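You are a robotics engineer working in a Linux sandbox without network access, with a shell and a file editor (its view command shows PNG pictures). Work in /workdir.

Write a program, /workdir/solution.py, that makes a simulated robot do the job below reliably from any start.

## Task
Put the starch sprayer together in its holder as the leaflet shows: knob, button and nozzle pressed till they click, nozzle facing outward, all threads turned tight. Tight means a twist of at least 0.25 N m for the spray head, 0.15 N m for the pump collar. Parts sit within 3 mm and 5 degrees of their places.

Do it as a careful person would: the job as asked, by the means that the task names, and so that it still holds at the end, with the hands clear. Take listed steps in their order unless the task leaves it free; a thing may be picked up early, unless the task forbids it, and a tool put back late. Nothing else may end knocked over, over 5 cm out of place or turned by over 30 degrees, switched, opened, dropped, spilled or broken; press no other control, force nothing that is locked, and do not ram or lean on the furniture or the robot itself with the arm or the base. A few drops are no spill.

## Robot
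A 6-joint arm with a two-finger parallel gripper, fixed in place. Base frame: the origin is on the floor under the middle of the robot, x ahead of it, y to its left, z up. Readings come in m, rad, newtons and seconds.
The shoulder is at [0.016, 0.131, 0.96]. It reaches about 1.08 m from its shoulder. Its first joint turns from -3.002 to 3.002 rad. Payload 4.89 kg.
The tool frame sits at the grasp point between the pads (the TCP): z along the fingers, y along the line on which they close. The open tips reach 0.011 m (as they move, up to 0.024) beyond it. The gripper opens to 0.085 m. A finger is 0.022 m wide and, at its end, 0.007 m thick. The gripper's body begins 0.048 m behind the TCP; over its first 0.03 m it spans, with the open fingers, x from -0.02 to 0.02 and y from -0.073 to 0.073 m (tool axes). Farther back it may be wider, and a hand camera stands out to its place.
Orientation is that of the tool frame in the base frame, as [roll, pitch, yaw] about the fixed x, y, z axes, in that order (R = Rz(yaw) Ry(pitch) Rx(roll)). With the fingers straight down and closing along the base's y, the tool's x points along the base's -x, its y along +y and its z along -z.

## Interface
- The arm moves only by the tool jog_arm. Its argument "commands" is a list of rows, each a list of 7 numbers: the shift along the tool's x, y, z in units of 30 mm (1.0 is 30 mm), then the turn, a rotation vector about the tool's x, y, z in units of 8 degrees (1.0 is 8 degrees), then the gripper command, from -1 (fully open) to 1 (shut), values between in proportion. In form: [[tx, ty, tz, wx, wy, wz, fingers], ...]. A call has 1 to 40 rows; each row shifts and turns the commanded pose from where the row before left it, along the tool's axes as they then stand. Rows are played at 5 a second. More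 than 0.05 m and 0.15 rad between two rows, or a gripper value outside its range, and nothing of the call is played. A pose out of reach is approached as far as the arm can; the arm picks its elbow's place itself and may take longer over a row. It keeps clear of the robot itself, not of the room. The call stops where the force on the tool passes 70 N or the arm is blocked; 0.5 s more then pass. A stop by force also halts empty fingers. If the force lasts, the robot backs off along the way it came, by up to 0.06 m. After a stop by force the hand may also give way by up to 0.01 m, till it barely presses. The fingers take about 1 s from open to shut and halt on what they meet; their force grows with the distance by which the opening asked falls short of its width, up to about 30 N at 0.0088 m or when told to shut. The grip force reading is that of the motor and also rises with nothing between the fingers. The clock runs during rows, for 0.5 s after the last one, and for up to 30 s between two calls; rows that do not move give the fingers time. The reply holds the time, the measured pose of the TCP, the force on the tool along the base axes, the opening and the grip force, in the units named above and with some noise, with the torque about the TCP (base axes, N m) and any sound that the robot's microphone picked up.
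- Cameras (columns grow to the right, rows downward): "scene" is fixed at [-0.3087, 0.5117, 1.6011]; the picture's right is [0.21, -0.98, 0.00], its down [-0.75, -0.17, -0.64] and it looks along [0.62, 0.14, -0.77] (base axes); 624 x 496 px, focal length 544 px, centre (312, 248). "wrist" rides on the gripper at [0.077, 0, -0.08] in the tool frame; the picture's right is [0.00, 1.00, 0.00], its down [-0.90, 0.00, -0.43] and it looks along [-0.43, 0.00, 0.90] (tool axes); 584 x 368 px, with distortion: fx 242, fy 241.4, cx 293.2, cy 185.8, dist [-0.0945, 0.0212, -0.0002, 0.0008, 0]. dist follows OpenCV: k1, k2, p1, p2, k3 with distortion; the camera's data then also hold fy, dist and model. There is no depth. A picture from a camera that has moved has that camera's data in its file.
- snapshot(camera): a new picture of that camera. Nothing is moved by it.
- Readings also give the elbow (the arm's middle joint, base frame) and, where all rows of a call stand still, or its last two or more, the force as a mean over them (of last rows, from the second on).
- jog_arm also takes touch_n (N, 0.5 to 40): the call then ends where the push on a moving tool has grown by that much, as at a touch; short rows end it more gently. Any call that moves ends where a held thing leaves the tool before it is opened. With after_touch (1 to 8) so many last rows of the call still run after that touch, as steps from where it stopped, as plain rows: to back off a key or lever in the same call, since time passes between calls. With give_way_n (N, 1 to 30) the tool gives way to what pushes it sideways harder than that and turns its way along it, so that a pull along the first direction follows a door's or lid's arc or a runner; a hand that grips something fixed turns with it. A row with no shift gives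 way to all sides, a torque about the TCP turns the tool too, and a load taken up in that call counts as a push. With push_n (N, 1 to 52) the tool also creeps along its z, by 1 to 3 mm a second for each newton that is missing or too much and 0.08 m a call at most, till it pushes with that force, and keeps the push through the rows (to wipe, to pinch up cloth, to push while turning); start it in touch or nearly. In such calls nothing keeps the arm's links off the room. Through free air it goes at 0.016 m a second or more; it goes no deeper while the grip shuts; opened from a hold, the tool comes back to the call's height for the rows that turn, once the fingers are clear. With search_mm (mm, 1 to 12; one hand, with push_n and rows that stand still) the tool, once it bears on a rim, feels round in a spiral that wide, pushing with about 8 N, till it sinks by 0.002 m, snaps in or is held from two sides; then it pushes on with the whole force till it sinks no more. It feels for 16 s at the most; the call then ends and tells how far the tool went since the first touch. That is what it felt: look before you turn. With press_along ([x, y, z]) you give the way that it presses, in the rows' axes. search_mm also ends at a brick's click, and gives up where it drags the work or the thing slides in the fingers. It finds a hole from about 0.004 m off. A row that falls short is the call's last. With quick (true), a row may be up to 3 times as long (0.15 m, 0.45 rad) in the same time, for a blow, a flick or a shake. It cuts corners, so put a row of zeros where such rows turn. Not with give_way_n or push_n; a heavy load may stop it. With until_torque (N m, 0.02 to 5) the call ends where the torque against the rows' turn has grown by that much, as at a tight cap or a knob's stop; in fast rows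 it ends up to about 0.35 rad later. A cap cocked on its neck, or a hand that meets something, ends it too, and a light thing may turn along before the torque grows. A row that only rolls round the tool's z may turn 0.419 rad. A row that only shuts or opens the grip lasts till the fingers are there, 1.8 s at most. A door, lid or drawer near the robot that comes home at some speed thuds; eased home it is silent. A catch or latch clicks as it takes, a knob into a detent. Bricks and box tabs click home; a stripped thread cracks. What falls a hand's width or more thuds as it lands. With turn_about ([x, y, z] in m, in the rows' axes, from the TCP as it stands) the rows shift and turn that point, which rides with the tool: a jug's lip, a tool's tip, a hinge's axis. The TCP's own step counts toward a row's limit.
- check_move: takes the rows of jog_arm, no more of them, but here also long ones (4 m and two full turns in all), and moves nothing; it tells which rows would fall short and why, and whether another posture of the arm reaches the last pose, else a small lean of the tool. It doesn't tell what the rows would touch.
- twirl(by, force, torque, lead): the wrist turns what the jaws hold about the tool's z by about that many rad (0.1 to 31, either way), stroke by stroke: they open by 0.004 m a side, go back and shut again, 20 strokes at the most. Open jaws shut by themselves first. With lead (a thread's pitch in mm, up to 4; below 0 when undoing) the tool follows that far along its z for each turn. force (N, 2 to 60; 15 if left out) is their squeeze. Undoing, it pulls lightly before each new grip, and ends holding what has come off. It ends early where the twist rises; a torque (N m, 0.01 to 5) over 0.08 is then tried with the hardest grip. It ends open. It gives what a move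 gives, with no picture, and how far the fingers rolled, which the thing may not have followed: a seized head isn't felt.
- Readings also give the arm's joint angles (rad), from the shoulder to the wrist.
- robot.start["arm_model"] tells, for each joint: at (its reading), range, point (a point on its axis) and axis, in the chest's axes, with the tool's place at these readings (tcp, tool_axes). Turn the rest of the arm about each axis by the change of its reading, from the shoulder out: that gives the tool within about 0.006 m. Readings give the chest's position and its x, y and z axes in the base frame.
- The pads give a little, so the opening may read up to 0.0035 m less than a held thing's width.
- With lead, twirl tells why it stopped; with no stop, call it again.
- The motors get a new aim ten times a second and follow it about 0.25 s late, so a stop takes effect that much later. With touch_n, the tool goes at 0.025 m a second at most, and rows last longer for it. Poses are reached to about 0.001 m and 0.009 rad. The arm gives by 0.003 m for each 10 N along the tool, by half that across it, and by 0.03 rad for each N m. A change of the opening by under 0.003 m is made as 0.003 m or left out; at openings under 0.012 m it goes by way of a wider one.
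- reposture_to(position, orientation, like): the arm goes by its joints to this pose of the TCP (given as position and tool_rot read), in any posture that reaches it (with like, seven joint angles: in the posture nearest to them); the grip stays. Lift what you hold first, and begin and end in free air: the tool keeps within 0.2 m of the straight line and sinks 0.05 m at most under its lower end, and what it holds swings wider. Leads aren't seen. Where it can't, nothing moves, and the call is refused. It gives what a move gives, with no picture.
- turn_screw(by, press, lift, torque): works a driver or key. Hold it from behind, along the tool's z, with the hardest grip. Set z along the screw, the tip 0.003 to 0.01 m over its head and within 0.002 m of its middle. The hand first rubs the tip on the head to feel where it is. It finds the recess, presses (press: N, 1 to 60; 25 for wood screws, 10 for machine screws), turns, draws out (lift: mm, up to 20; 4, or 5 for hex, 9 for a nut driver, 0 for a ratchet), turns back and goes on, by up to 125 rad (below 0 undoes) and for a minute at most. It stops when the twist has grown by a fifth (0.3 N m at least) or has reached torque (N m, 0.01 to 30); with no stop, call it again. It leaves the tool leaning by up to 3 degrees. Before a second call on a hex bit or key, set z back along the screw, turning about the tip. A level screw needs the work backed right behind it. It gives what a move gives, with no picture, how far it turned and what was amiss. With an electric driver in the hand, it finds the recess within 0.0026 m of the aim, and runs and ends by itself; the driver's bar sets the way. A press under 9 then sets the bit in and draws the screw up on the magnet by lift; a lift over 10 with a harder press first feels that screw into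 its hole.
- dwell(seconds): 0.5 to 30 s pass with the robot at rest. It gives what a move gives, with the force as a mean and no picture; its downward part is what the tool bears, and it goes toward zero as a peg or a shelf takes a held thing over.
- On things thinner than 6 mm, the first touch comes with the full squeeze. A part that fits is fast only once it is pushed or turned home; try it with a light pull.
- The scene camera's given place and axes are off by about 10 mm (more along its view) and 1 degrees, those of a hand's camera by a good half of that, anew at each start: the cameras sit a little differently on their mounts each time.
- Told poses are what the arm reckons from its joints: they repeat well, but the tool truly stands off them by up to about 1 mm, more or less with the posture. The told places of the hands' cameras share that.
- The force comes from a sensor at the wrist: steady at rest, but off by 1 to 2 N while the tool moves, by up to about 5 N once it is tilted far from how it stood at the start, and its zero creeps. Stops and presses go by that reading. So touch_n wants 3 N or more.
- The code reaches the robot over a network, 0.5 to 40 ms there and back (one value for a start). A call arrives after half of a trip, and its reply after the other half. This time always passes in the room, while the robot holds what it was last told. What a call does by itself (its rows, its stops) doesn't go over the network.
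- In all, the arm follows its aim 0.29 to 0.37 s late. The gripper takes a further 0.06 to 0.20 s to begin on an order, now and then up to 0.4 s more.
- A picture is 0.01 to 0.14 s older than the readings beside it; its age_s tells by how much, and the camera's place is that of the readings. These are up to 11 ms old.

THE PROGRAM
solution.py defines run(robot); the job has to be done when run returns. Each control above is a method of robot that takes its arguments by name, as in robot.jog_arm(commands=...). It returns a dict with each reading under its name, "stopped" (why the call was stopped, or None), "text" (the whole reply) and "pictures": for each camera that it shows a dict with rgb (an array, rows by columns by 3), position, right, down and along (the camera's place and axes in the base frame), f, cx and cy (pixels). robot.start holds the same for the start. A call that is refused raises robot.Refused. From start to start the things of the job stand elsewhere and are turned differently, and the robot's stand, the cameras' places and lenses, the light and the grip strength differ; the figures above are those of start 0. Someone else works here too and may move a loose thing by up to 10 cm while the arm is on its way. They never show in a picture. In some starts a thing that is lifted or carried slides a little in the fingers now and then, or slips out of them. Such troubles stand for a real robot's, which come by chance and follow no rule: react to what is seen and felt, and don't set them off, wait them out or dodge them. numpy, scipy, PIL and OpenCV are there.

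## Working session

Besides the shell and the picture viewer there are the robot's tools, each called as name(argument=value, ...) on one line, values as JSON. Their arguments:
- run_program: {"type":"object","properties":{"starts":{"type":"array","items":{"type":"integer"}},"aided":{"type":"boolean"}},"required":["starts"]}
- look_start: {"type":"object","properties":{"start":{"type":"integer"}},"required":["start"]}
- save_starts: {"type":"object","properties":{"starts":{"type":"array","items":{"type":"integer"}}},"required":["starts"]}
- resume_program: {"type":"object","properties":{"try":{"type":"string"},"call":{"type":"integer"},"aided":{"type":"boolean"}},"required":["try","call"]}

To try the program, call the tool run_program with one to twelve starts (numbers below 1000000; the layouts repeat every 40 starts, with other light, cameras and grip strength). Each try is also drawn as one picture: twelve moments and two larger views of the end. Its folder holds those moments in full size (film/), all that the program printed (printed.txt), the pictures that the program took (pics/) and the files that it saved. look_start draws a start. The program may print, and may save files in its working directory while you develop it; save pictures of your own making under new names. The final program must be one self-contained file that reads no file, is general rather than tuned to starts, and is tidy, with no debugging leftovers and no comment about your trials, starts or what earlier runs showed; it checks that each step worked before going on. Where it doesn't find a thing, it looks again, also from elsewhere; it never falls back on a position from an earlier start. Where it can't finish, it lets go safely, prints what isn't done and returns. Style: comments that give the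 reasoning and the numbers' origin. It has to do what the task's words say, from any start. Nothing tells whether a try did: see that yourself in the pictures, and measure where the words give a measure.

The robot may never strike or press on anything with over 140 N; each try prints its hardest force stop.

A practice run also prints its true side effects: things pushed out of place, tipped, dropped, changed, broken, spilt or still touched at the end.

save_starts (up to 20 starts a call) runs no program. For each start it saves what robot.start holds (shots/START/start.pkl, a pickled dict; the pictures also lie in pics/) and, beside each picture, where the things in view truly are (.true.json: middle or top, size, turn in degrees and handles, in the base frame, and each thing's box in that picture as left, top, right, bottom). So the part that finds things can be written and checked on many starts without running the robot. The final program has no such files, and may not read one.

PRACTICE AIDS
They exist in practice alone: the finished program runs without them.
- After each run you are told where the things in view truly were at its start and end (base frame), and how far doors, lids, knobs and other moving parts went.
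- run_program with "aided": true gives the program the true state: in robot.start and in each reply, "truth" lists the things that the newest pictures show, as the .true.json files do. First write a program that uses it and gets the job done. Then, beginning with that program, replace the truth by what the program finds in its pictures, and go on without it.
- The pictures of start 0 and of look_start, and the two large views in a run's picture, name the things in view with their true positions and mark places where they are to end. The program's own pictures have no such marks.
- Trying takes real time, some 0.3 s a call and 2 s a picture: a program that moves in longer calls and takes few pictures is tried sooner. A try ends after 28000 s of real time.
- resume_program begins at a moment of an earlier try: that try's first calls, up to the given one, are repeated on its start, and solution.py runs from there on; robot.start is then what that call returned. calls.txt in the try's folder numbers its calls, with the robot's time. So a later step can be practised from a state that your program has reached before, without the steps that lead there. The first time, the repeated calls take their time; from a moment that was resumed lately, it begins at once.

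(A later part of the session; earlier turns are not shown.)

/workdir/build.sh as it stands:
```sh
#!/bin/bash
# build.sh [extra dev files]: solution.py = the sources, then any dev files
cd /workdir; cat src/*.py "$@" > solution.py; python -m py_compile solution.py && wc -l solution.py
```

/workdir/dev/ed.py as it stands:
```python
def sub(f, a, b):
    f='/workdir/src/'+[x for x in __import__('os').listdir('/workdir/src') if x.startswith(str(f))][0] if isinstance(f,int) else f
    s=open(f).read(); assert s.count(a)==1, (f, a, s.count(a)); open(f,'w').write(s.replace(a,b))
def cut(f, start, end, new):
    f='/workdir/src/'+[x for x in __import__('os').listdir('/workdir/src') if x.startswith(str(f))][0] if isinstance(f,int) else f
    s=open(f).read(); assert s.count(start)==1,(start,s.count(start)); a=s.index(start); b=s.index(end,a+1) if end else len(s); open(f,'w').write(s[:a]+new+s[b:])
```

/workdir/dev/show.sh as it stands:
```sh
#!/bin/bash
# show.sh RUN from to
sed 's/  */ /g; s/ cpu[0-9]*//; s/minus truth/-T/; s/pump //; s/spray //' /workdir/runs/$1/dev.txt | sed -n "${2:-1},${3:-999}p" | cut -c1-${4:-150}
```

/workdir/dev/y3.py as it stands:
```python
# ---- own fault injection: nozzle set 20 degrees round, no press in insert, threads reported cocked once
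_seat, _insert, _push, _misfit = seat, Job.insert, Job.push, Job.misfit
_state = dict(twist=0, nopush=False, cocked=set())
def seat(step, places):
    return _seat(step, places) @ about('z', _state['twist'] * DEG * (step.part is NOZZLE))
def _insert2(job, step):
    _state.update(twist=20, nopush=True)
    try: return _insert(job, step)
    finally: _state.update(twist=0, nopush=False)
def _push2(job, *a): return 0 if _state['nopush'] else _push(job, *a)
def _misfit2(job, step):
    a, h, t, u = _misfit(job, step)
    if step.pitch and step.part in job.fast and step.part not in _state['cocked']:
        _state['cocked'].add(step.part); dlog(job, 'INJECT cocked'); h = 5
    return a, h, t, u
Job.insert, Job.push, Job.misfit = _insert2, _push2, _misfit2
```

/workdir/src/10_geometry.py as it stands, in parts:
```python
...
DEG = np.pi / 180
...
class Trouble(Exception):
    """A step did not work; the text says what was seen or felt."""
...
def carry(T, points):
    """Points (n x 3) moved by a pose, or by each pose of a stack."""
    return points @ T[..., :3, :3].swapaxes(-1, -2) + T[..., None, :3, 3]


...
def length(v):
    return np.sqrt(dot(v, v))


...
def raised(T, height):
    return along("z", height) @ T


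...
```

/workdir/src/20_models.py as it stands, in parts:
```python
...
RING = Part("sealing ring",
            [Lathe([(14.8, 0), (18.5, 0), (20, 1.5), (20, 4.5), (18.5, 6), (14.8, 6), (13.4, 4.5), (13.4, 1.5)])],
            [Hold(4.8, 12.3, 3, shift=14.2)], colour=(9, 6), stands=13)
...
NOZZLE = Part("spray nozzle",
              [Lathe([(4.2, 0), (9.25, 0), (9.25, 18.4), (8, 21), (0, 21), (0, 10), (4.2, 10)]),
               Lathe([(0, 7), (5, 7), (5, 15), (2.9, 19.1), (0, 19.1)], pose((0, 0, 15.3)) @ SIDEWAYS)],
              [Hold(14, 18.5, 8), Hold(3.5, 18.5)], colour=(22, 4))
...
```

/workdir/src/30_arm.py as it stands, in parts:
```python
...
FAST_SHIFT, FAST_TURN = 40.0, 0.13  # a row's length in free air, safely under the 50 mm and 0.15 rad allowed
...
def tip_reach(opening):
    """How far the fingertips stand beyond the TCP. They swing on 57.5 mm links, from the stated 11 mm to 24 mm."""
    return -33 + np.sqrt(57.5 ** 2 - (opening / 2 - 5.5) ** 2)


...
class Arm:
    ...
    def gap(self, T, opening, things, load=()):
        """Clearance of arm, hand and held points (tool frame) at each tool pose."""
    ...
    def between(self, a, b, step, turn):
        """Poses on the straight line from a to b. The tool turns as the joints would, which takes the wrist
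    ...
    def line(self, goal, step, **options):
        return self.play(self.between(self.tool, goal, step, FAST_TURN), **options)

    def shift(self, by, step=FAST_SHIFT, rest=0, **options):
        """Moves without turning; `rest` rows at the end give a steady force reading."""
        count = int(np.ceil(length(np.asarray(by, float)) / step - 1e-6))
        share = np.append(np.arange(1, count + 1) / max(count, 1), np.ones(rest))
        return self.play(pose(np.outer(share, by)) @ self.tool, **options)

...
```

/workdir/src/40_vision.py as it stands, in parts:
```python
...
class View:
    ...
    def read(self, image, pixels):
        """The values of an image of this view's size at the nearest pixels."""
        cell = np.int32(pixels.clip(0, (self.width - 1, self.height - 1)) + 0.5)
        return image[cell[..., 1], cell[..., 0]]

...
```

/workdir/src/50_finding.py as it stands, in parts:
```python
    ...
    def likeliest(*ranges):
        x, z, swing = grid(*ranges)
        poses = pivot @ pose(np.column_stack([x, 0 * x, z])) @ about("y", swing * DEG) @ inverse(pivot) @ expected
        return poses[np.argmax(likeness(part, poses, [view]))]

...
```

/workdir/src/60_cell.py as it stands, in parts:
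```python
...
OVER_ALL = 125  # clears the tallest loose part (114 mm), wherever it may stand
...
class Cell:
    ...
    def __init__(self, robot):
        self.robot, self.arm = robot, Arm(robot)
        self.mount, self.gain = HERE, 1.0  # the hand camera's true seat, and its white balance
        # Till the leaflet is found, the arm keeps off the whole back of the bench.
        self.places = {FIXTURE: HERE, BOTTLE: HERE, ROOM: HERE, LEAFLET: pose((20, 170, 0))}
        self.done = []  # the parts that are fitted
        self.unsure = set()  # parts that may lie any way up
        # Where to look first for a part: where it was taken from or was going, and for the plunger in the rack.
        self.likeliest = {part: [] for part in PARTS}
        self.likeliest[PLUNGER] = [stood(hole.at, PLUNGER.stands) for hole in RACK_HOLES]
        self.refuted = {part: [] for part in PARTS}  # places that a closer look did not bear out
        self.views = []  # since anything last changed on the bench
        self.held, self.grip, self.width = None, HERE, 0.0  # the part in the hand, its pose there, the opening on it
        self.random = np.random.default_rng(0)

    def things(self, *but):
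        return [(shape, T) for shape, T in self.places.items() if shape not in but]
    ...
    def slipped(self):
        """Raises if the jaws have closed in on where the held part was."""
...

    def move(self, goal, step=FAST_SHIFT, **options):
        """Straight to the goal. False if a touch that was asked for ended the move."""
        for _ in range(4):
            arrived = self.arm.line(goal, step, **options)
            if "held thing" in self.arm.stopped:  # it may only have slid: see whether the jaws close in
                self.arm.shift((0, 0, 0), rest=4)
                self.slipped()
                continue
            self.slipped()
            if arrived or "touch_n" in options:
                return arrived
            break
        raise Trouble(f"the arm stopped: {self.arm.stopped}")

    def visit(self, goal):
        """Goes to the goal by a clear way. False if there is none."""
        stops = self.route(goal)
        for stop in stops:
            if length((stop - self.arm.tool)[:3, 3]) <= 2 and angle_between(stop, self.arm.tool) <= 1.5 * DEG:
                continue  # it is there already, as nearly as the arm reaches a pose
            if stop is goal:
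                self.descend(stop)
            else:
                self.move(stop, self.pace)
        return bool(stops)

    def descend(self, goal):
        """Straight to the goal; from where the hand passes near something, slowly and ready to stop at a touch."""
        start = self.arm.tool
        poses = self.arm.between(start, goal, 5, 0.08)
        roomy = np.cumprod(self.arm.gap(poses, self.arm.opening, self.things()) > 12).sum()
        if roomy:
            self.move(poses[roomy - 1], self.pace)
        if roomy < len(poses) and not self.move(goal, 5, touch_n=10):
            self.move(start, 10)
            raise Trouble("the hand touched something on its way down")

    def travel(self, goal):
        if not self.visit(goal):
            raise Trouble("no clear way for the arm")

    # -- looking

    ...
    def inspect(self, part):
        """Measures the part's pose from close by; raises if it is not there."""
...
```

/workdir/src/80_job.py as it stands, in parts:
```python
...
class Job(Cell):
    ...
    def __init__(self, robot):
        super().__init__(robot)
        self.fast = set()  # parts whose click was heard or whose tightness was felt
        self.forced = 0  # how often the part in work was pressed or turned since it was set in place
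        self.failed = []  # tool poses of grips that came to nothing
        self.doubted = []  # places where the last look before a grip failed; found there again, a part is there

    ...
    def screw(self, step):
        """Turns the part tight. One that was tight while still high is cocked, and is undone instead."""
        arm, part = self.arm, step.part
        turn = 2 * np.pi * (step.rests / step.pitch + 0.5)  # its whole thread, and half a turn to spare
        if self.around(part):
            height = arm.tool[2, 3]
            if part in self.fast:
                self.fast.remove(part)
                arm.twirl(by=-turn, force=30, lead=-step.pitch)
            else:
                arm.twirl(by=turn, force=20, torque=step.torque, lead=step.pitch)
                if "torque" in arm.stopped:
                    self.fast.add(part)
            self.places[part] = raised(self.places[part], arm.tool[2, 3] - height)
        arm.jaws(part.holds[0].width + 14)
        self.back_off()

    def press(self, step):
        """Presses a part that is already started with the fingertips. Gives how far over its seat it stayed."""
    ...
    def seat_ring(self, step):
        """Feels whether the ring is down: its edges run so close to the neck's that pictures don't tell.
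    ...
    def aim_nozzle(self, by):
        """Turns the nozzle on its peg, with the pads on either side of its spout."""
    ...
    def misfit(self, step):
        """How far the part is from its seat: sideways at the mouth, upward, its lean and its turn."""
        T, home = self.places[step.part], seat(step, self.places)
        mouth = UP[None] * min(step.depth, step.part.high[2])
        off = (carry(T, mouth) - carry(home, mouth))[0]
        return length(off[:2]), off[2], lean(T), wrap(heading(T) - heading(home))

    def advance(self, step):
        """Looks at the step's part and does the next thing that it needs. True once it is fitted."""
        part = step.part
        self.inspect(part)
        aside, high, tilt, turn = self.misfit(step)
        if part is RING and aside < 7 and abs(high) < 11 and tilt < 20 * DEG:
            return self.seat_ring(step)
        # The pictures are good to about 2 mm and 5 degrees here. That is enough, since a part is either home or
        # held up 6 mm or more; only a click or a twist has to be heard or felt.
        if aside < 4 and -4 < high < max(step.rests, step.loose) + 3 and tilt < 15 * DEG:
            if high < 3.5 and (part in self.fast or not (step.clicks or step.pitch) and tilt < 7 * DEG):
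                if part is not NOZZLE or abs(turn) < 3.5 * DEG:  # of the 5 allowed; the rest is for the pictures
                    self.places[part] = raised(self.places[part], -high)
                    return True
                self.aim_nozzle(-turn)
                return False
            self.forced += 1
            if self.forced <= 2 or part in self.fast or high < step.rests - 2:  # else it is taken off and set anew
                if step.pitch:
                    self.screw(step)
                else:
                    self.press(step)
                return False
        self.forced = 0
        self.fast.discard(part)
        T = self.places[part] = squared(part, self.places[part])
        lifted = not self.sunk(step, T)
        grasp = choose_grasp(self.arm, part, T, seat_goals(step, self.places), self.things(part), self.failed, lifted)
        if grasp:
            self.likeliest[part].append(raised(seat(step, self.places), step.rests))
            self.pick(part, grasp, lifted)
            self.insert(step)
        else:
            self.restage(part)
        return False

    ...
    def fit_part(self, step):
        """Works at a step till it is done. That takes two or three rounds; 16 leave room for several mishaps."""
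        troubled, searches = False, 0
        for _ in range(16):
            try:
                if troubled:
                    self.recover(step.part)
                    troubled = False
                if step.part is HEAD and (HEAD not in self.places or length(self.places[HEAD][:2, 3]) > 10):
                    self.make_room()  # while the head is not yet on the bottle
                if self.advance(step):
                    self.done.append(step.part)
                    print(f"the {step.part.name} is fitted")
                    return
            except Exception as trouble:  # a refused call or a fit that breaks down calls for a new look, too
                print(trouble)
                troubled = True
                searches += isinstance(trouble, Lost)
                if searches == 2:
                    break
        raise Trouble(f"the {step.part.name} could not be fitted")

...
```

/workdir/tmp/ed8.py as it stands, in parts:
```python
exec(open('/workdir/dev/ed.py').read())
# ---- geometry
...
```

run_program(starts=[330,337,345], aided=true)

```text
start 330: the program ran to its end; ended at 622 s after 327 calls; force stops 12, the hardest at 122 N; side effects: none; picture: runs/033_start330/film.png
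truly, at the start (base frame, m): dip tube middle [0.382, 0.547, 0.791], turned -137.0 degrees; sealing ring middle [0.405, 0.625, 0.756], turned 0.0 degrees; pump barrel middle [0.375, 0.809, 0.785], turned 53.0 degrees; pump plunger middle [0.145, 0.83, 0.8], turned 0.0 degrees; spray head middle [0.485, 0.846, 0.765], turned -51.0 degrees; pump collar middle [0.499, 0.611, 0.749], turned 44.0 degrees; pump knob middle [0.128, 0.587, 0.75], turned 140.0 degrees; thumb button middle [0.019, 0.688, 0.749], turned 132.0 degrees; spray nozzle middle [0.549, 0.736, 0.75], turned -153.0 degrees; starch bottle middle [0.295, 0.71, 0.803], turned 0.0 degrees
truly, at the end (base frame, m): pump barrel middle [0.375, 0.809, 0.785], turned 53.0 degrees; pump plunger middle [0.145, 0.83, 0.8], turned 0.0 degrees; pump collar middle [0.499, 0.611, 0.749], turned 44.0 degrees; pump knob middle [0.128, 0.587, 0.75], turned 140.0 degrees; thumb button middle [0.019, 0.688, 0.749], turned 132.0 degrees; spray nozzle middle [0.549, 0.736, 0.75], turned -153.0 degrees; starch bottle middle [0.322, 0.482, 0.797], turned 41.0 degrees; blue plug middle [0.02, 0.776, 0.746], turned 0.0 degrees; leaflet middle [0.315, 1.029, 0.873], turned 0.0 degrees; brown plug middle [-0.046, 0.776, 0.746], turned 0.0 degrees; brown lead middle [-0.08, 0.703, 0.743]
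the dip tube is fitted
the sealing ring is fitted
the spray head is not where it was thought to be
the spray head catches 19 mm over its seat
the arm stopped: stopped in row 3: the force on the tool passed its limit at 70 N (the readings are from after the stop); the commanded pose is now the measured one
the arm stopped: stopped in row 4: the force on the tool passed its limit at 116 N (the readings are from after the stop); the commanded pose is now the measured one
the arm stopped: stopped in row 4: the force on the tool passed its limit at 79 N (the readings are from after the stop); the commanded pose is now the measured one
the arm stopped: stopped in row 3: the force on the tool passed its limit at 70 N (the readings are from after the stop); the commanded pose is now the measured one
the arm stopped: stopped in row 4: the force on the tool passed its limit at 99 N (the readings are from after the stop); the commanded pose is now the measured one
the arm stopped: stopped in row 4: the force on the tool passed its limit at 122 N (the readings are from after the stop); the commanded pose is now the measured one
the arm stopped: stopped in row 4: the force on the tool passed its limit at 90 N (the readings are from after the stop); the commanded pose is now the measured one
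the arm stopped: stopped in row 4: the force on the tool passed its limit at 99 N (the readings are from after the stop); the commanded pose is now the measured one
the arm stopped: stopped in row 4: the force on the tool passed its limit at 114 N (the readings are from after the stop); the commanded pose is now the measured one
the arm stopped: stopped in row 4: the force on the tool passed its limit at 80 N (the readings are from after the stop); the commanded pose is now the measured one
the arm stopped: stopped in row 4: the force on the tool passed its limit at 79 N (the readings are from after the stop); the commanded pose is now the measured one
the spray head could not be fitted
the arm stopped: stopped in row 4: the force on the tool passed its limit at 102 N (the readings are from after the stop); the commanded pose is now the measured one
not done: spray head, pump barrel, pump plunger, pump collar, pump knob, thumb button, spray nozzle
cpu 40 s, 327 calls, 48 pictures

start 337: the program ran to its end; ended at 573 s after 289 calls; force stops 13, the hardest at 124 N; side effects: none; picture: runs/033_start337/film.png
truly, at the start (base frame, m): dip tube middle [0.169, 0.538, 0.791], turned -112.0 degrees; sealing ring middle [0.305, 0.625, 0.756], turned 0.0 degrees; pump barrel middle [0.235, 0.814, 0.785], turned -152.0 degrees; pump plunger middle [0.045, 0.83, 0.8], turned 0.0 degrees; spray head middle [0.33, 0.798, 0.765], turned 83.0 degrees; pump collar middle [0.408, 0.67, 0.749], turned 145.0 degrees; pump knob middle [0.058, 0.592, 0.75], turned 52.0 degrees; thumb button middle [0.243, 0.54, 0.749], turned -134.0 degrees; spray nozzle middle [0.228, 0.598, 0.75], turned 40.0 degrees; brown lead middle [-0.18, 0.703, 0.743];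 yellow lead middle [-0.305, 0.704, 0.743]; brown plug middle [-0.146, 0.776, 0.746], turned 0.0 degrees; brown plug middle [-0.214, 0.776, 0.746], turned 0.0 degrees; blue plug middle [-0.08, 0.776, 0.746], turned 0.0 degrees; yellow plug middle [-0.271, 0.776, 0.746], turned 0.0 degrees
truly, at the end (base frame, m): dip tube middle [0.081, 0.445, 0.797], turned -63.0 degrees; pump barrel middle [0.235, 0.814, 0.785], turned -152.0 degrees; pump plunger middle [0.045, 0.83, 0.8], turned 0.0 degrees; spray head middle [0.076, 0.444, 0.869], turned 16.0 degrees; pump collar middle [0.408, 0.67, 0.749], turned 145.0 degrees; pump knob middle [0.058, 0.592, 0.75], turned 52.0 degrees; thumb button middle [0.243, 0.54, 0.749], turned -134.0 degrees; spray nozzle middle [0.228, 0.598, 0.75], turned 40.0 degrees; starch bottle middle [0.081, 0.445, 0.797], turned 52.0 degrees; blue plug middle [-0.08, 0.776, 0.746], turned 0.0 degrees; leaflet middle [0.176, 1.022, 0.873], turned 0.0 degrees; brown plug middle [-0.146, 0.776, 0.746], turned 0.0 degrees; brown lead middle [-0.18, 0.703, 0.743]
the dip tube is fitted
the sealing ring is fitted
the spray head catches 19 mm over its seat
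the arm stopped: stopped in row 4: the force on the tool passed its limit at 98 N (the readings are from after the stop); the commanded pose is now the measured one
the arm stopped: stopped in row 4: the force on the tool passed its limit at 77 N (the readings are from after the stop); the commanded pose is now the measured one
the arm stopped: stopped in row 4: the force on the tool passed its limit at 79 N (the readings are from after the stop); the commanded pose is now the measured one
the arm stopped: stopped in row 4: the force on the tool passed its limit at 122 N (the readings are from after the stop); the commanded pose is now the measured one
the arm stopped: stopped in row 4: the force on the tool passed its limit at 80 N (the readings are from after the stop); the commanded pose is now the measured one
the arm stopped: stopped in row 4: the force on the tool passed its limit at 97 N (the readings are from after the stop); the commanded pose is now the measured one
the arm stopped: stopped in row 4: the force on the tool passed its limit at 108 N (the readings are from after the stop); the commanded pose is now the measured one
the arm stopped: stopped in row 3: the force on the tool passed its limit at 70 N (the readings are from after the stop); the commanded pose is now the measured one
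the arm stopped: stopped in row 4: the force on the tool passed its limit at 124 N (the readings are from after the stop); the commanded pose is now the measured one
the arm stopped: stopped in row 4: the force on the tool passed its limit at 99 N (the readings are from after the stop); the commanded pose is now the measured one
the arm stopped: stopped in row 4: the force on the tool passed its limit at 93 N (the readings are from after the stop); the commanded pose is now the measured one
the arm stopped: stopped in row 3: the force on the tool passed its limit at 70 N (the readings are from after the stop); the commanded pose is now the measured one
the spray head could not be fitted
the arm stopped: stopped in row 4: the force on the tool passed its limit at 93 N (the readings are from after the stop); the commanded pose is now the measured one
not done: spray head, pump barrel, pump plunger, pump collar, pump knob, thumb button, spray nozzle
cpu 32 s, 289 calls, 39 pictures

start 345: the program ran to its end; ended at 650 s after 336 calls; force stops 12, the hardest at 130 N; side effects: none; picture: runs/033_start345/film.png
truly, at the start (base frame, m): dip tube middle [0.524, 0.479, 0.791], turned -12.0 degrees; sealing ring middle [0.658, 0.156, 0.756], turned -45.0 degrees; pump barrel middle [0.476, 0.236, 0.785], turned 149.0 degrees; pump plunger middle [0.619, 0.484, 0.8], turned -45.0 degrees; spray head middle [0.785, 0.337, 0.765], turned 149.0 degrees; pump collar middle [0.891, 0.234, 0.749], turned 107.0 degrees; pump knob middle [0.534, 0.144, 0.75], turned -72.0 degrees; thumb button middle [0.601, 0.581, 0.749], turned -15.0 degrees; spray nozzle middle [0.711, 0.462, 0.75], turned 104.0 degrees; starch bottle middle [0.64, 0.293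, 0.803], turned -45.0 degrees; blue plug middle [0.492, 0.534, 0.746], turned -45.0 degrees
truly, at the end (base frame, m): pump barrel middle [0.476, 0.236, 0.785], turned 149.0 degrees; pump plunger middle [0.619, 0.484, 0.8], turned -45.0 degrees; spray head middle [0.537, -0.011, 0.868], turned -70.0 degrees; pump collar middle [0.891, 0.234, 0.749], turned 107.0 degrees; pump knob middle [0.534, 0.144, 0.75], turned -72.0 degrees; thumb button middle [0.601, 0.581, 0.749], turned -15.0 degrees; spray nozzle middle [0.711, 0.462, 0.75], turned 104.0 degrees; blue plug middle [0.492, 0.534, 0.746], turned -45.0 degrees; leaflet middle [0.879, 0.505, 0.873], turned -45.0 degrees; starch bottle middle [0.539, -0.016, 0.797], turned 36.0 degrees; brown plug middle [0.445, 0.581, 0.746], turned -45.0 degrees; brown lead middle [0.37, 0.554, 0.743]
the dip tube is fitted
the sealing ring is fitted
the spray head left the fingers
the spray head catches 19 mm over its seat
the arm stopped: stopped in row 4: the force on the tool passed its limit at 98 N (the readings are from after the stop); the commanded pose is now the measured one
the arm stopped: stopped in row 4: the force on the tool passed its limit at 130 N (the readings are from after the stop); the commanded pose is now the measured one
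the arm stopped: stopped in row 3: the force on the tool passed its limit at 70 N (the readings are from after the stop); the commanded pose is now the measured one
the arm stopped: stopped in row 4: the force on the tool passed its limit at 106 N (the readings are from after the stop); the commanded pose is now the measured one
the arm stopped: stopped in row 4: the force on the tool passed its limit at 79 N (the readings are from after the stop); the commanded pose is now the measured one
the arm stopped: stopped in row 4: the force on the tool passed its limit at 79 N (the readings are from after the stop); the commanded pose is now the measured one
the arm stopped: stopped in row 4: the force on the tool passed its limit at 91 N (the readings are from after the stop); the commanded pose is now the measured one
the arm stopped: stopped in row 4: the force on the tool passed its limit at 80 N (the readings are from after the stop); the commanded pose is now the measured one
the arm stopped: stopped in row 4: the force on the tool passed its limit at 79 N (the readings are from after the stop); the commanded pose is now the measured one
the arm stopped: stopped in row 3: the force on the tool passed its limit at 70 N (the readings are from after the stop); the commanded pose is now the measured one
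the arm stopped: stopped in row 4: the force on the tool passed its limit at 125 N (the readings are from after the stop); the commanded pose is now the measured one
the spray head could not be fitted
the arm stopped: stopped in row 4: the force on the tool passed its limit at 79 N (the readings are from after the stop); the commanded pose is now the measured one
not done: spray head, pump barrel, pump plunger, pump collar, pump knob, thumb button, spray nozzle
cpu 38 s, 336 calls, 49 pictures
```

```bash
cd /workdir && dev/show.sh 033_start337 22 75 170
```

```text
[118 173s] lower True part [ 0.2 0.2 119.6]
[128 184s] bottle 0.3 0.2 0.1 -0.1 -0.3 0.0 true [ 0.5 0.5 63.9]
[128 184s] inspect sealing ring 0.0 0.7 116.0 0.5 -3.0 -0.0 q 0.58 | -T [0.4 0.2 1.1] tilt 3/0 yaw -0/21
[128 184s] press
[134 192s] approach True [-0.3 -0.1 1.8] F [-0.2 -0.5 3.8]
[135 194s] push 6 0 F [ 0.1 -0.9 6. ]
[137 196s] make_room
[147 208s] inspect head 136.0 94.2 0.0 -0.0 -0.0 82.8 q 0.56 | -T [-0.3 0.3 -0.9] tilt 0/0 yaw 83/83
[147 208s] pick head tilt 0 cost 2.7 open 50 w 32
[155 219s] approach True [-0.6 -0.2 0. ] F [ 0.4 0.1 -0.2]
[157 222s] held 31.7
[157 222s] insert
[161 227s] grip change [ 0.1 0.1 -0. ] [0. 0. 0.4] | -T [-0.6 -0.5 -1.2] tilt 0/0 yaw 11/12
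[166 236s] approach True [-0. -0.8 1.3] F [ 0.9 -0.5 1.4] part [ -0. -0.6 110.4]
[166 236s] lower True part [ -0. -0.6 110.4]
[177 248s] bottle 0.3 0.2 0.1 -0.1 -0.3 0.0 true [ 0.5 -0.5 63.9]
[177 248s] inspect head -0.7 -0.8 110.4 -0.6 0.2 11.8 q 0.52 | -T [-0.4 -0.2 -0.4] tilt 1/0 yaw 12/12
[177 248s] screw
[184 260s] approach True [ 0.2 -0.4 -0.3] F [ 0.3 0.5 -0.1]
 twirl the twist at the wrist rose to the torque asked for 12.881 7 None [ 0.03 -0.02 0.03]
[194 332s] bottle 0.3 0.2 0.1 -0.1 -0.3 0.0 true [ 0.5 0.5 63.9]
[194 332s] inspect head -0.1 0.4 102.4 0.5 0.3 2.2 q 0.56 | -T [-0.9 -0.6 -0.4] tilt 1/0 yaw 2/2
[194 332s] INJECT cocked
[194 332s] screw
[200 339s] approach True [0.3 0. 0.1] F [ 0.4 0.6 -0.3]
 twirl -12.06 6 None [0.02 0.06 0. ]
[210 414s] bottle 0.3 0.2 0.1 -0.1 -0.3 0.0 true [ 0.5 0.5 63.9]
[210 414s] inspect head -0.1 0.5 109.9 0.0 0.4 -34.7 q 0.53 | -T [-1. 0.1 -1. ] tilt 0/0 yaw -35/-35
[210 414s] pick head tilt 0 cost 2.6 open 50 w 32
[218 424s] approach True [0.2 0.5 0.4] F [ 0.1 0.3 -0.7]
[220 426s] held 31.3
[220 426s] insert
[223 429s] grip change [-0.1 -0.1 0. ] [0. 0. 1.1] | -T [-0.4 0.3 -1.2] tilt 0/1 yaw 10/9
[228 436s] approach False [ 0.3 1.5 19.9] F [0.3 0.8 0.7] part [1.000e-01 2.300e+00 1.291e+02]
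 feel 4 17s [ 1.1 -0.1 0.4] 
[233 458s] approach False [-0.1 -0.3 20.4] F [ 0.1 -1. -0.8] part [-5.000e-01 -1.000e-01 1.296e+02]
 feel 6 17s [ 0.3 6. -0.5] 
[234 475s] lower False part [ -0.2 6. 129.1]
[238 478s] grip change [-0.2 0. -0. ] [-0. 0. 0.1] | -T [ -1.3 -0.6 -15.3] tilt 0/0 yaw 11/8
[243 485s] approach False [-0.4 0.3 12.1] F [ 0.2 -0.1 0. ] part [ -0.6 0.8 121.2]
 feel 4 17s [ 1.4 -0.4 -0.1] 
[248 507s] approach False [ 0.4 0.7 12.1] F [ 0.6 -0.5 -0.6] part [ 0.3 1.1 121.2]
 feel 6 17s [1.3 6. 0.1] 
[249 524s] lower False part [ 1.3 6.9 121.3]
[250 525s] insert TROUBLE the head catches 19 mm over its seat
[250 525s] recover
[250 525s] put_down
[252 529s] put_down TROUBLE the arm stopped: stopped in row 4: the force on the tool passed its limit at 98 N (the readings are from after the stop); the commanded pose i
[252 529s] recover TROUBLE the arm stopped: stopped in row 4: the force on the tool passed its limit at 98 N (the readings are from after the stop); the commanded pose is
[252 529s] recover
[252 529s] put_down
[254 532s] put_down TROUBLE the arm stopped: stopped in row 4: the force on the tool passed its limit at 77 N (the readings are from after the stop); the commanded pose i
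[254 532s] recover TROUBLE the arm stopped: stopped in row 4: the force on the tool passed its limit at 77 N (the readings are from after the stop); the commanded pose is
[254 532s] recover
```

View /workdir/runs/033_start337/film.png

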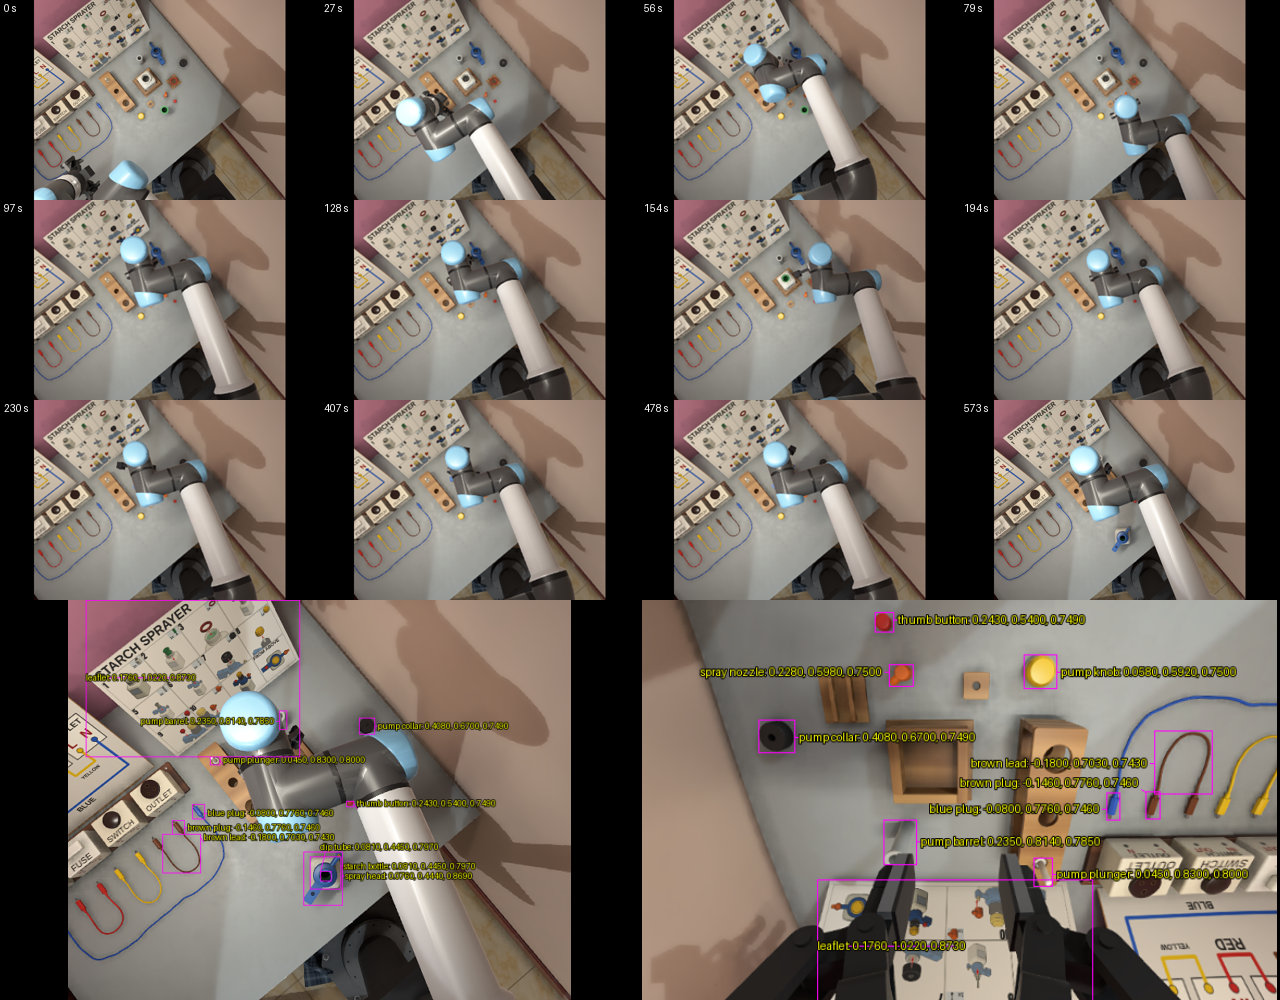

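```bash
cd /workdir && export OMP_NUM_THREADS=1 && cat > tmp/ed9.py <<'E'
exec(open('/workdir/dev/ed.py').read())
sub(60,'''        self.random = np.random.default_rng(0)

    def things''','''        self.wary = False  # the arm has run into something that is not in the model
        self.random = np.random.default_rng(0)

    def things''')
cut(60,'''    def move(self, goal''','''    def visit(self''','''    def move(self, goal, step=FAST_SHIFT, **options):
        """Straight to the goal. False if a touch that was asked for ended the move."""
        guard = {"touch_n": 15} if self.wary else {}  # three times what the force reading may drift
        for _ in range(4):
            arrived = self.arm.line(goal, step, **{**guard, **options})
            if "held thing" in self.arm.stopped:  # it may only have slid: see whether the jaws close in
                self.arm.shift((0, 0, 0), rest=4)
                self.slipped()
                continue
            self.slipped()
            if arrived or "touch_n" in options:
                return arrived
            self.wary = True
            break
        raise Trouble(f"the arm stopped: {self.arm.stopped}")

''')
cut(60,'''    def descend(self''','''    def travel(self''','''    def descend(self, goal):
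        """Straight to the goal. It goes slowly and ready to stop at a touch from where the hand passes near
        something, and wherever it sinks with a load or down among the loose parts."""
        start = self.arm.tool
        poses = self.arm.between(start, goal, 5, 0.08)
        safe = self.arm.gap(poses, self.arm.opening, self.things()) > 12
        if goal[2, 3] < start[2, 3] - 10:
            safe &= (poses[:, 2, 3] - tip_reach(self.arm.opening) > OVER_ALL) & (self.held is None)
        quick = np.cumprod(safe).sum()
        if quick:
            self.move(poses[quick - 1], self.pace)
        if quick < len(poses) and not self.move(goal, 5, touch_n=10):
            self.move(start, 10)
            raise Trouble("the hand touched something on its way down")

''')
cut(80,'''    def advance(self''','''        T = self.places[part] = squared''','''    def advance(self, step):
        """Looks at the step's part and does the next thing that it needs. True once it is fitted."""
        part, home = step.part, seat(step, self.places)
        self.inspect(part)
        aside, high, tilt, turn = self.misfit(step)
        if part is RING and aside < 7 and abs(high) < 11 and tilt < 20 * DEG:
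            return self.seat_ring(step)
        # The pictures are good to about 2 mm and 5 degrees here. That is enough, since a part is either home or
        # held up 6 mm or more; only a click or a twist has to be heard or felt.
        if aside < 4 and -4 < high < max(step.rests, step.loose) + 3 and tilt < 15 * DEG:
            if high < 3.5 and (part in self.fast or not (step.clicks or step.pitch) and tilt < 7 * DEG):
                if part is not NOZZLE or abs(turn) < 3.5 * DEG:  # of the 5 allowed; the rest is for the pictures
                    self.places[part] = raised(self.places[part], -high)
                    return True
                self.aim_nozzle(-turn)
                return False
            # After two presses in vain a part is set anew, but only one that is sure to be loose: the bottle is
            # light and stands free, so it would come along with one that has begun to hold.
            if step.pitch:
                self.screw(step)
                return False
            if self.presses < 2 or part in self.fast or high < step.rests - 2:
                self.presses += 1
                self.press(step)
                return False
        elif part in self.fast and length(carry(self.places[part] - home, part.middle[None])[0]) < 15:
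            self.places[part] = home
            raise Trouble(f"the {part.name} is fast but looks askew")
        self.presses = 0
        self.fast.discard(part)
''')
sub(80,'''        self.forced = 0  # how often the part in work was pressed or turned since it was set in place
''','''        self.presses = 0  # how often the part in work was pressed since it was set in place
''')
sub(80,'''                    self.done.append(step.part)
''','''                    self.done.append(step.part)
                    self.wary = False
''')
sub(80,'''        """Turns the part tight. One that was tight while still high is cocked, and is undone instead."""
''','''        """Turns the part tight. One that was tight while still high is cocked, and is first turned back."""
''')
sub(80,'''            self.likeliest[part].append(raised(seat(step, self.places), step.rests))
''','''            self.likeliest[part].append(raised(home, step.rests))
''')
E
python tmp/ed9.py && ./build.sh dev/spy.py dev/y1.py dev/y3.py && awk 'length>120{print FILENAME": "FNR": "length}' src/*.py; grep -n "forced" src/*.py
```

```text
2054 solution.py
```

run_program(starts=[330,337,345], aided=true)

```text
start 330: the program ran to its end; ended at 2177 s after 1136 calls; force stops 0; side effects: none; picture: runs/034_start330/film.png
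truly, at the start (base frame, m): dip tube middle [0.382, 0.547, 0.791], turned -137.0 degrees; sealing ring middle [0.405, 0.625, 0.756], turned 0.0 degrees; pump barrel middle [0.375, 0.809, 0.785], turned 53.0 degrees; pump plunger middle [0.145, 0.83, 0.8], turned 0.0 degrees; spray head middle [0.485, 0.846, 0.765], turned -51.0 degrees; pump collar middle [0.499, 0.611, 0.749], turned 44.0 degrees; pump knob middle [0.128, 0.587, 0.75], turned 140.0 degrees; thumb button middle [0.019, 0.688, 0.749], turned 132.0 degrees; spray nozzle middle [0.549, 0.736, 0.75], turned -153.0 degrees; starch bottle middle [0.295, 0.71, 0.803], turned 0.0 degrees
truly, at the end (base frame, m): spray head middle [0.289, 0.709, 0.867], turned -1.0 degrees; pump collar middle [0.294, 0.709, 0.889], turned -179.0 degrees; pump knob middle [0.295, 0.71, 0.919], turned 125.0 degrees; thumb button middle [0.244, 0.71, 0.87], turned 118.0 degrees; spray nozzle middle [0.359, 0.711, 0.884], turned 14.0 degrees; starch bottle middle [0.294, 0.709, 0.803], turned 0.0 degrees; blue plug middle [0.02, 0.776, 0.746], turned 0.0 degrees; leaflet middle [0.315, 1.029, 0.873], turned 0.0 degrees; brown plug middle [-0.046, 0.776, 0.746], turned 0.0 degrees; brown lead middle [-0.08, 0.703, 0.743]
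the dip tube is fitted
the sealing ring is fitted
the spray head is not where it was thought to be
the spray head is fitted
the pump barrel is fitted
the pump plunger is fitted
the pump collar is fitted
the pump knob is fitted
the thumb button is fitted
the spray nozzle left the fingers
moving the spray nozzle to a free spot
moving the spray nozzle to a free spot
as it sits in the hand, the spray nozzle can't be put there
the spray nozzle is not where it was thought to be
moving the spray nozzle to a free spot
the spray nozzle is not where it was thought to be
moving the spray nozzle to a free spot
as it sits in the hand, the spray nozzle can't be put there
the spray nozzle is fast but looks askew
the spray nozzle is fast but looks askew
the spray nozzle is fitted
the sprayer is put together
cpu 123 s, 1136 calls, 182 pictures

start 337: the program ran to its end; ended at 1978 s after 1058 calls; force stops 0; side effects: none; picture: runs/034_start337/film.png
truly, at the start (base frame, m): dip tube middle [0.169, 0.538, 0.791], turned -112.0 degrees; sealing ring middle [0.305, 0.625, 0.756], turned 0.0 degrees; pump barrel middle [0.235, 0.814, 0.785], turned -152.0 degrees; pump plunger middle [0.045, 0.83, 0.8], turned 0.0 degrees; spray head middle [0.33, 0.798, 0.765], turned 83.0 degrees; pump collar middle [0.408, 0.67, 0.749], turned 145.0 degrees; pump knob middle [0.058, 0.592, 0.75], turned 52.0 degrees; thumb button middle [0.243, 0.54, 0.749], turned -134.0 degrees; spray nozzle middle [0.228, 0.598, 0.75], turned 40.0 degrees; brown lead middle [-0.18, 0.703, 0.743]; yellow lead middle [-0.305, 0.704, 0.743]; brown plug middle [-0.146, 0.776, 0.746], turned 0.0 degrees; brown plug middle [-0.214, 0.776, 0.746], turned 0.0 degrees; blue plug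 middle [-0.08, 0.776, 0.746], turned 0.0 degrees; yellow plug middle [-0.271, 0.776, 0.746], turned 0.0 degrees
truly, at the end (base frame, m): spray head middle [0.19, 0.709, 0.867], turned 0.0 degrees; pump collar middle [0.196, 0.709, 0.889], turned 151.0 degrees; pump knob middle [0.196, 0.709, 0.919], turned 62.0 degrees; thumb button middle [0.146, 0.709, 0.87], turned -75.0 degrees; spray nozzle middle [0.423, 0.609, 0.748], turned 57.0 degrees; starch bottle middle [0.196, 0.709, 0.803], turned -1.0 degrees; blue plug middle [-0.08, 0.776, 0.746], turned 0.0 degrees; leaflet middle [0.176, 1.022, 0.873], turned 0.0 degrees; brown plug middle [-0.146, 0.776, 0.746], turned 0.0 degrees; brown lead middle [-0.18, 0.703, 0.743]
the dip tube is fitted
the sealing ring is fitted
the spray head is fitted
the pump barrel is fitted
the pump plunger is fitted
the pump collar is fitted
the pump knob is fitted
the thumb button is fitted
the spray nozzle is not where it was thought to be
moving the spray nozzle to a free spot
the fingers met something on their way to the spray nozzle
moving the spray nozzle to a free spot
moving the spray nozzle to a free spot
the spray nozzle is not where it was thought to be
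moving the spray nozzle to a free spot
as it sits in the hand, the spray nozzle can't be put there
moving the spray nozzle to a free spot
the spray nozzle is not where it was thought to be
the spray nozzle could not be fitted
not done: spray nozzle
cpu 142 s, 1058 calls, 165 pictures

start 345: the program ran to its end; ended at 1754 s after 887 calls; force stops 0; side effects: none; picture: runs/034_start345/film.png
truly, at the start (base frame, m): dip tube middle [0.524, 0.479, 0.791], turned -12.0 degrees; sealing ring middle [0.658, 0.156, 0.756], turned -45.0 degrees; pump barrel middle [0.476, 0.236, 0.785], turned 149.0 degrees; pump plunger middle [0.619, 0.484, 0.8], turned -45.0 degrees; spray head middle [0.785, 0.337, 0.765], turned 149.0 degrees; pump collar middle [0.891, 0.234, 0.749], turned 107.0 degrees; pump knob middle [0.534, 0.144, 0.75], turned -72.0 degrees; thumb button middle [0.601, 0.581, 0.749], turned -15.0 degrees; spray nozzle middle [0.711, 0.462, 0.75], turned 104.0 degrees; starch bottle middle [0.64, 0.293, 0.803], turned -45.0 degrees; blue plug middle [0.492, 0.534, 0.746], turned -45.0 degrees
truly, at the end (base frame, m): spray head middle [0.637, 0.297, 0.867], turned -45.0 degrees; pump collar middle [0.641, 0.293, 0.889], turned 92.0 degrees; pump knob middle [0.641, 0.292, 0.919], turned 14.0 degrees; thumb button middle [0.605, 0.328, 0.87], turned -15.0 degrees; spray nozzle middle [0.681, 0.254, 0.89], turned -4.0 degrees; starch bottle middle [0.641, 0.293, 0.803], turned -45.0 degrees; blue plug middle [0.492, 0.534, 0.746], turned -45.0 degrees; leaflet middle [0.879, 0.505, 0.873], turned -45.0 degrees; brown plug middle [0.445, 0.581, 0.746], turned -45.0 degrees; brown lead middle [0.37, 0.554, 0.743]
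the dip tube is fitted
the sealing ring is fitted
the spray head is fitted
the pump barrel is fitted
the pump plunger is fitted
the pump collar is fitted
the pump knob is fitted
the thumb button is fitted
the spray nozzle left the fingers
moving the spray nozzle to a free spot
the spray nozzle is not where it was thought to be
moving the spray nozzle to a free spot
the spray nozzle is fast but looks askew
the spray nozzle is fast but looks askew
the spray nozzle is fast but looks askew
the spray nozzle is fast but looks askew
the spray nozzle is fast but looks askew
the spray nozzle is fast but looks askew
the spray nozzle is fast but looks askew
the spray nozzle is fast but looks askew
the spray nozzle is fast but looks askew
the spray nozzle could not be fitted
not done: spray nozzle
cpu 195 s, 887 calls, 143 pictures
```

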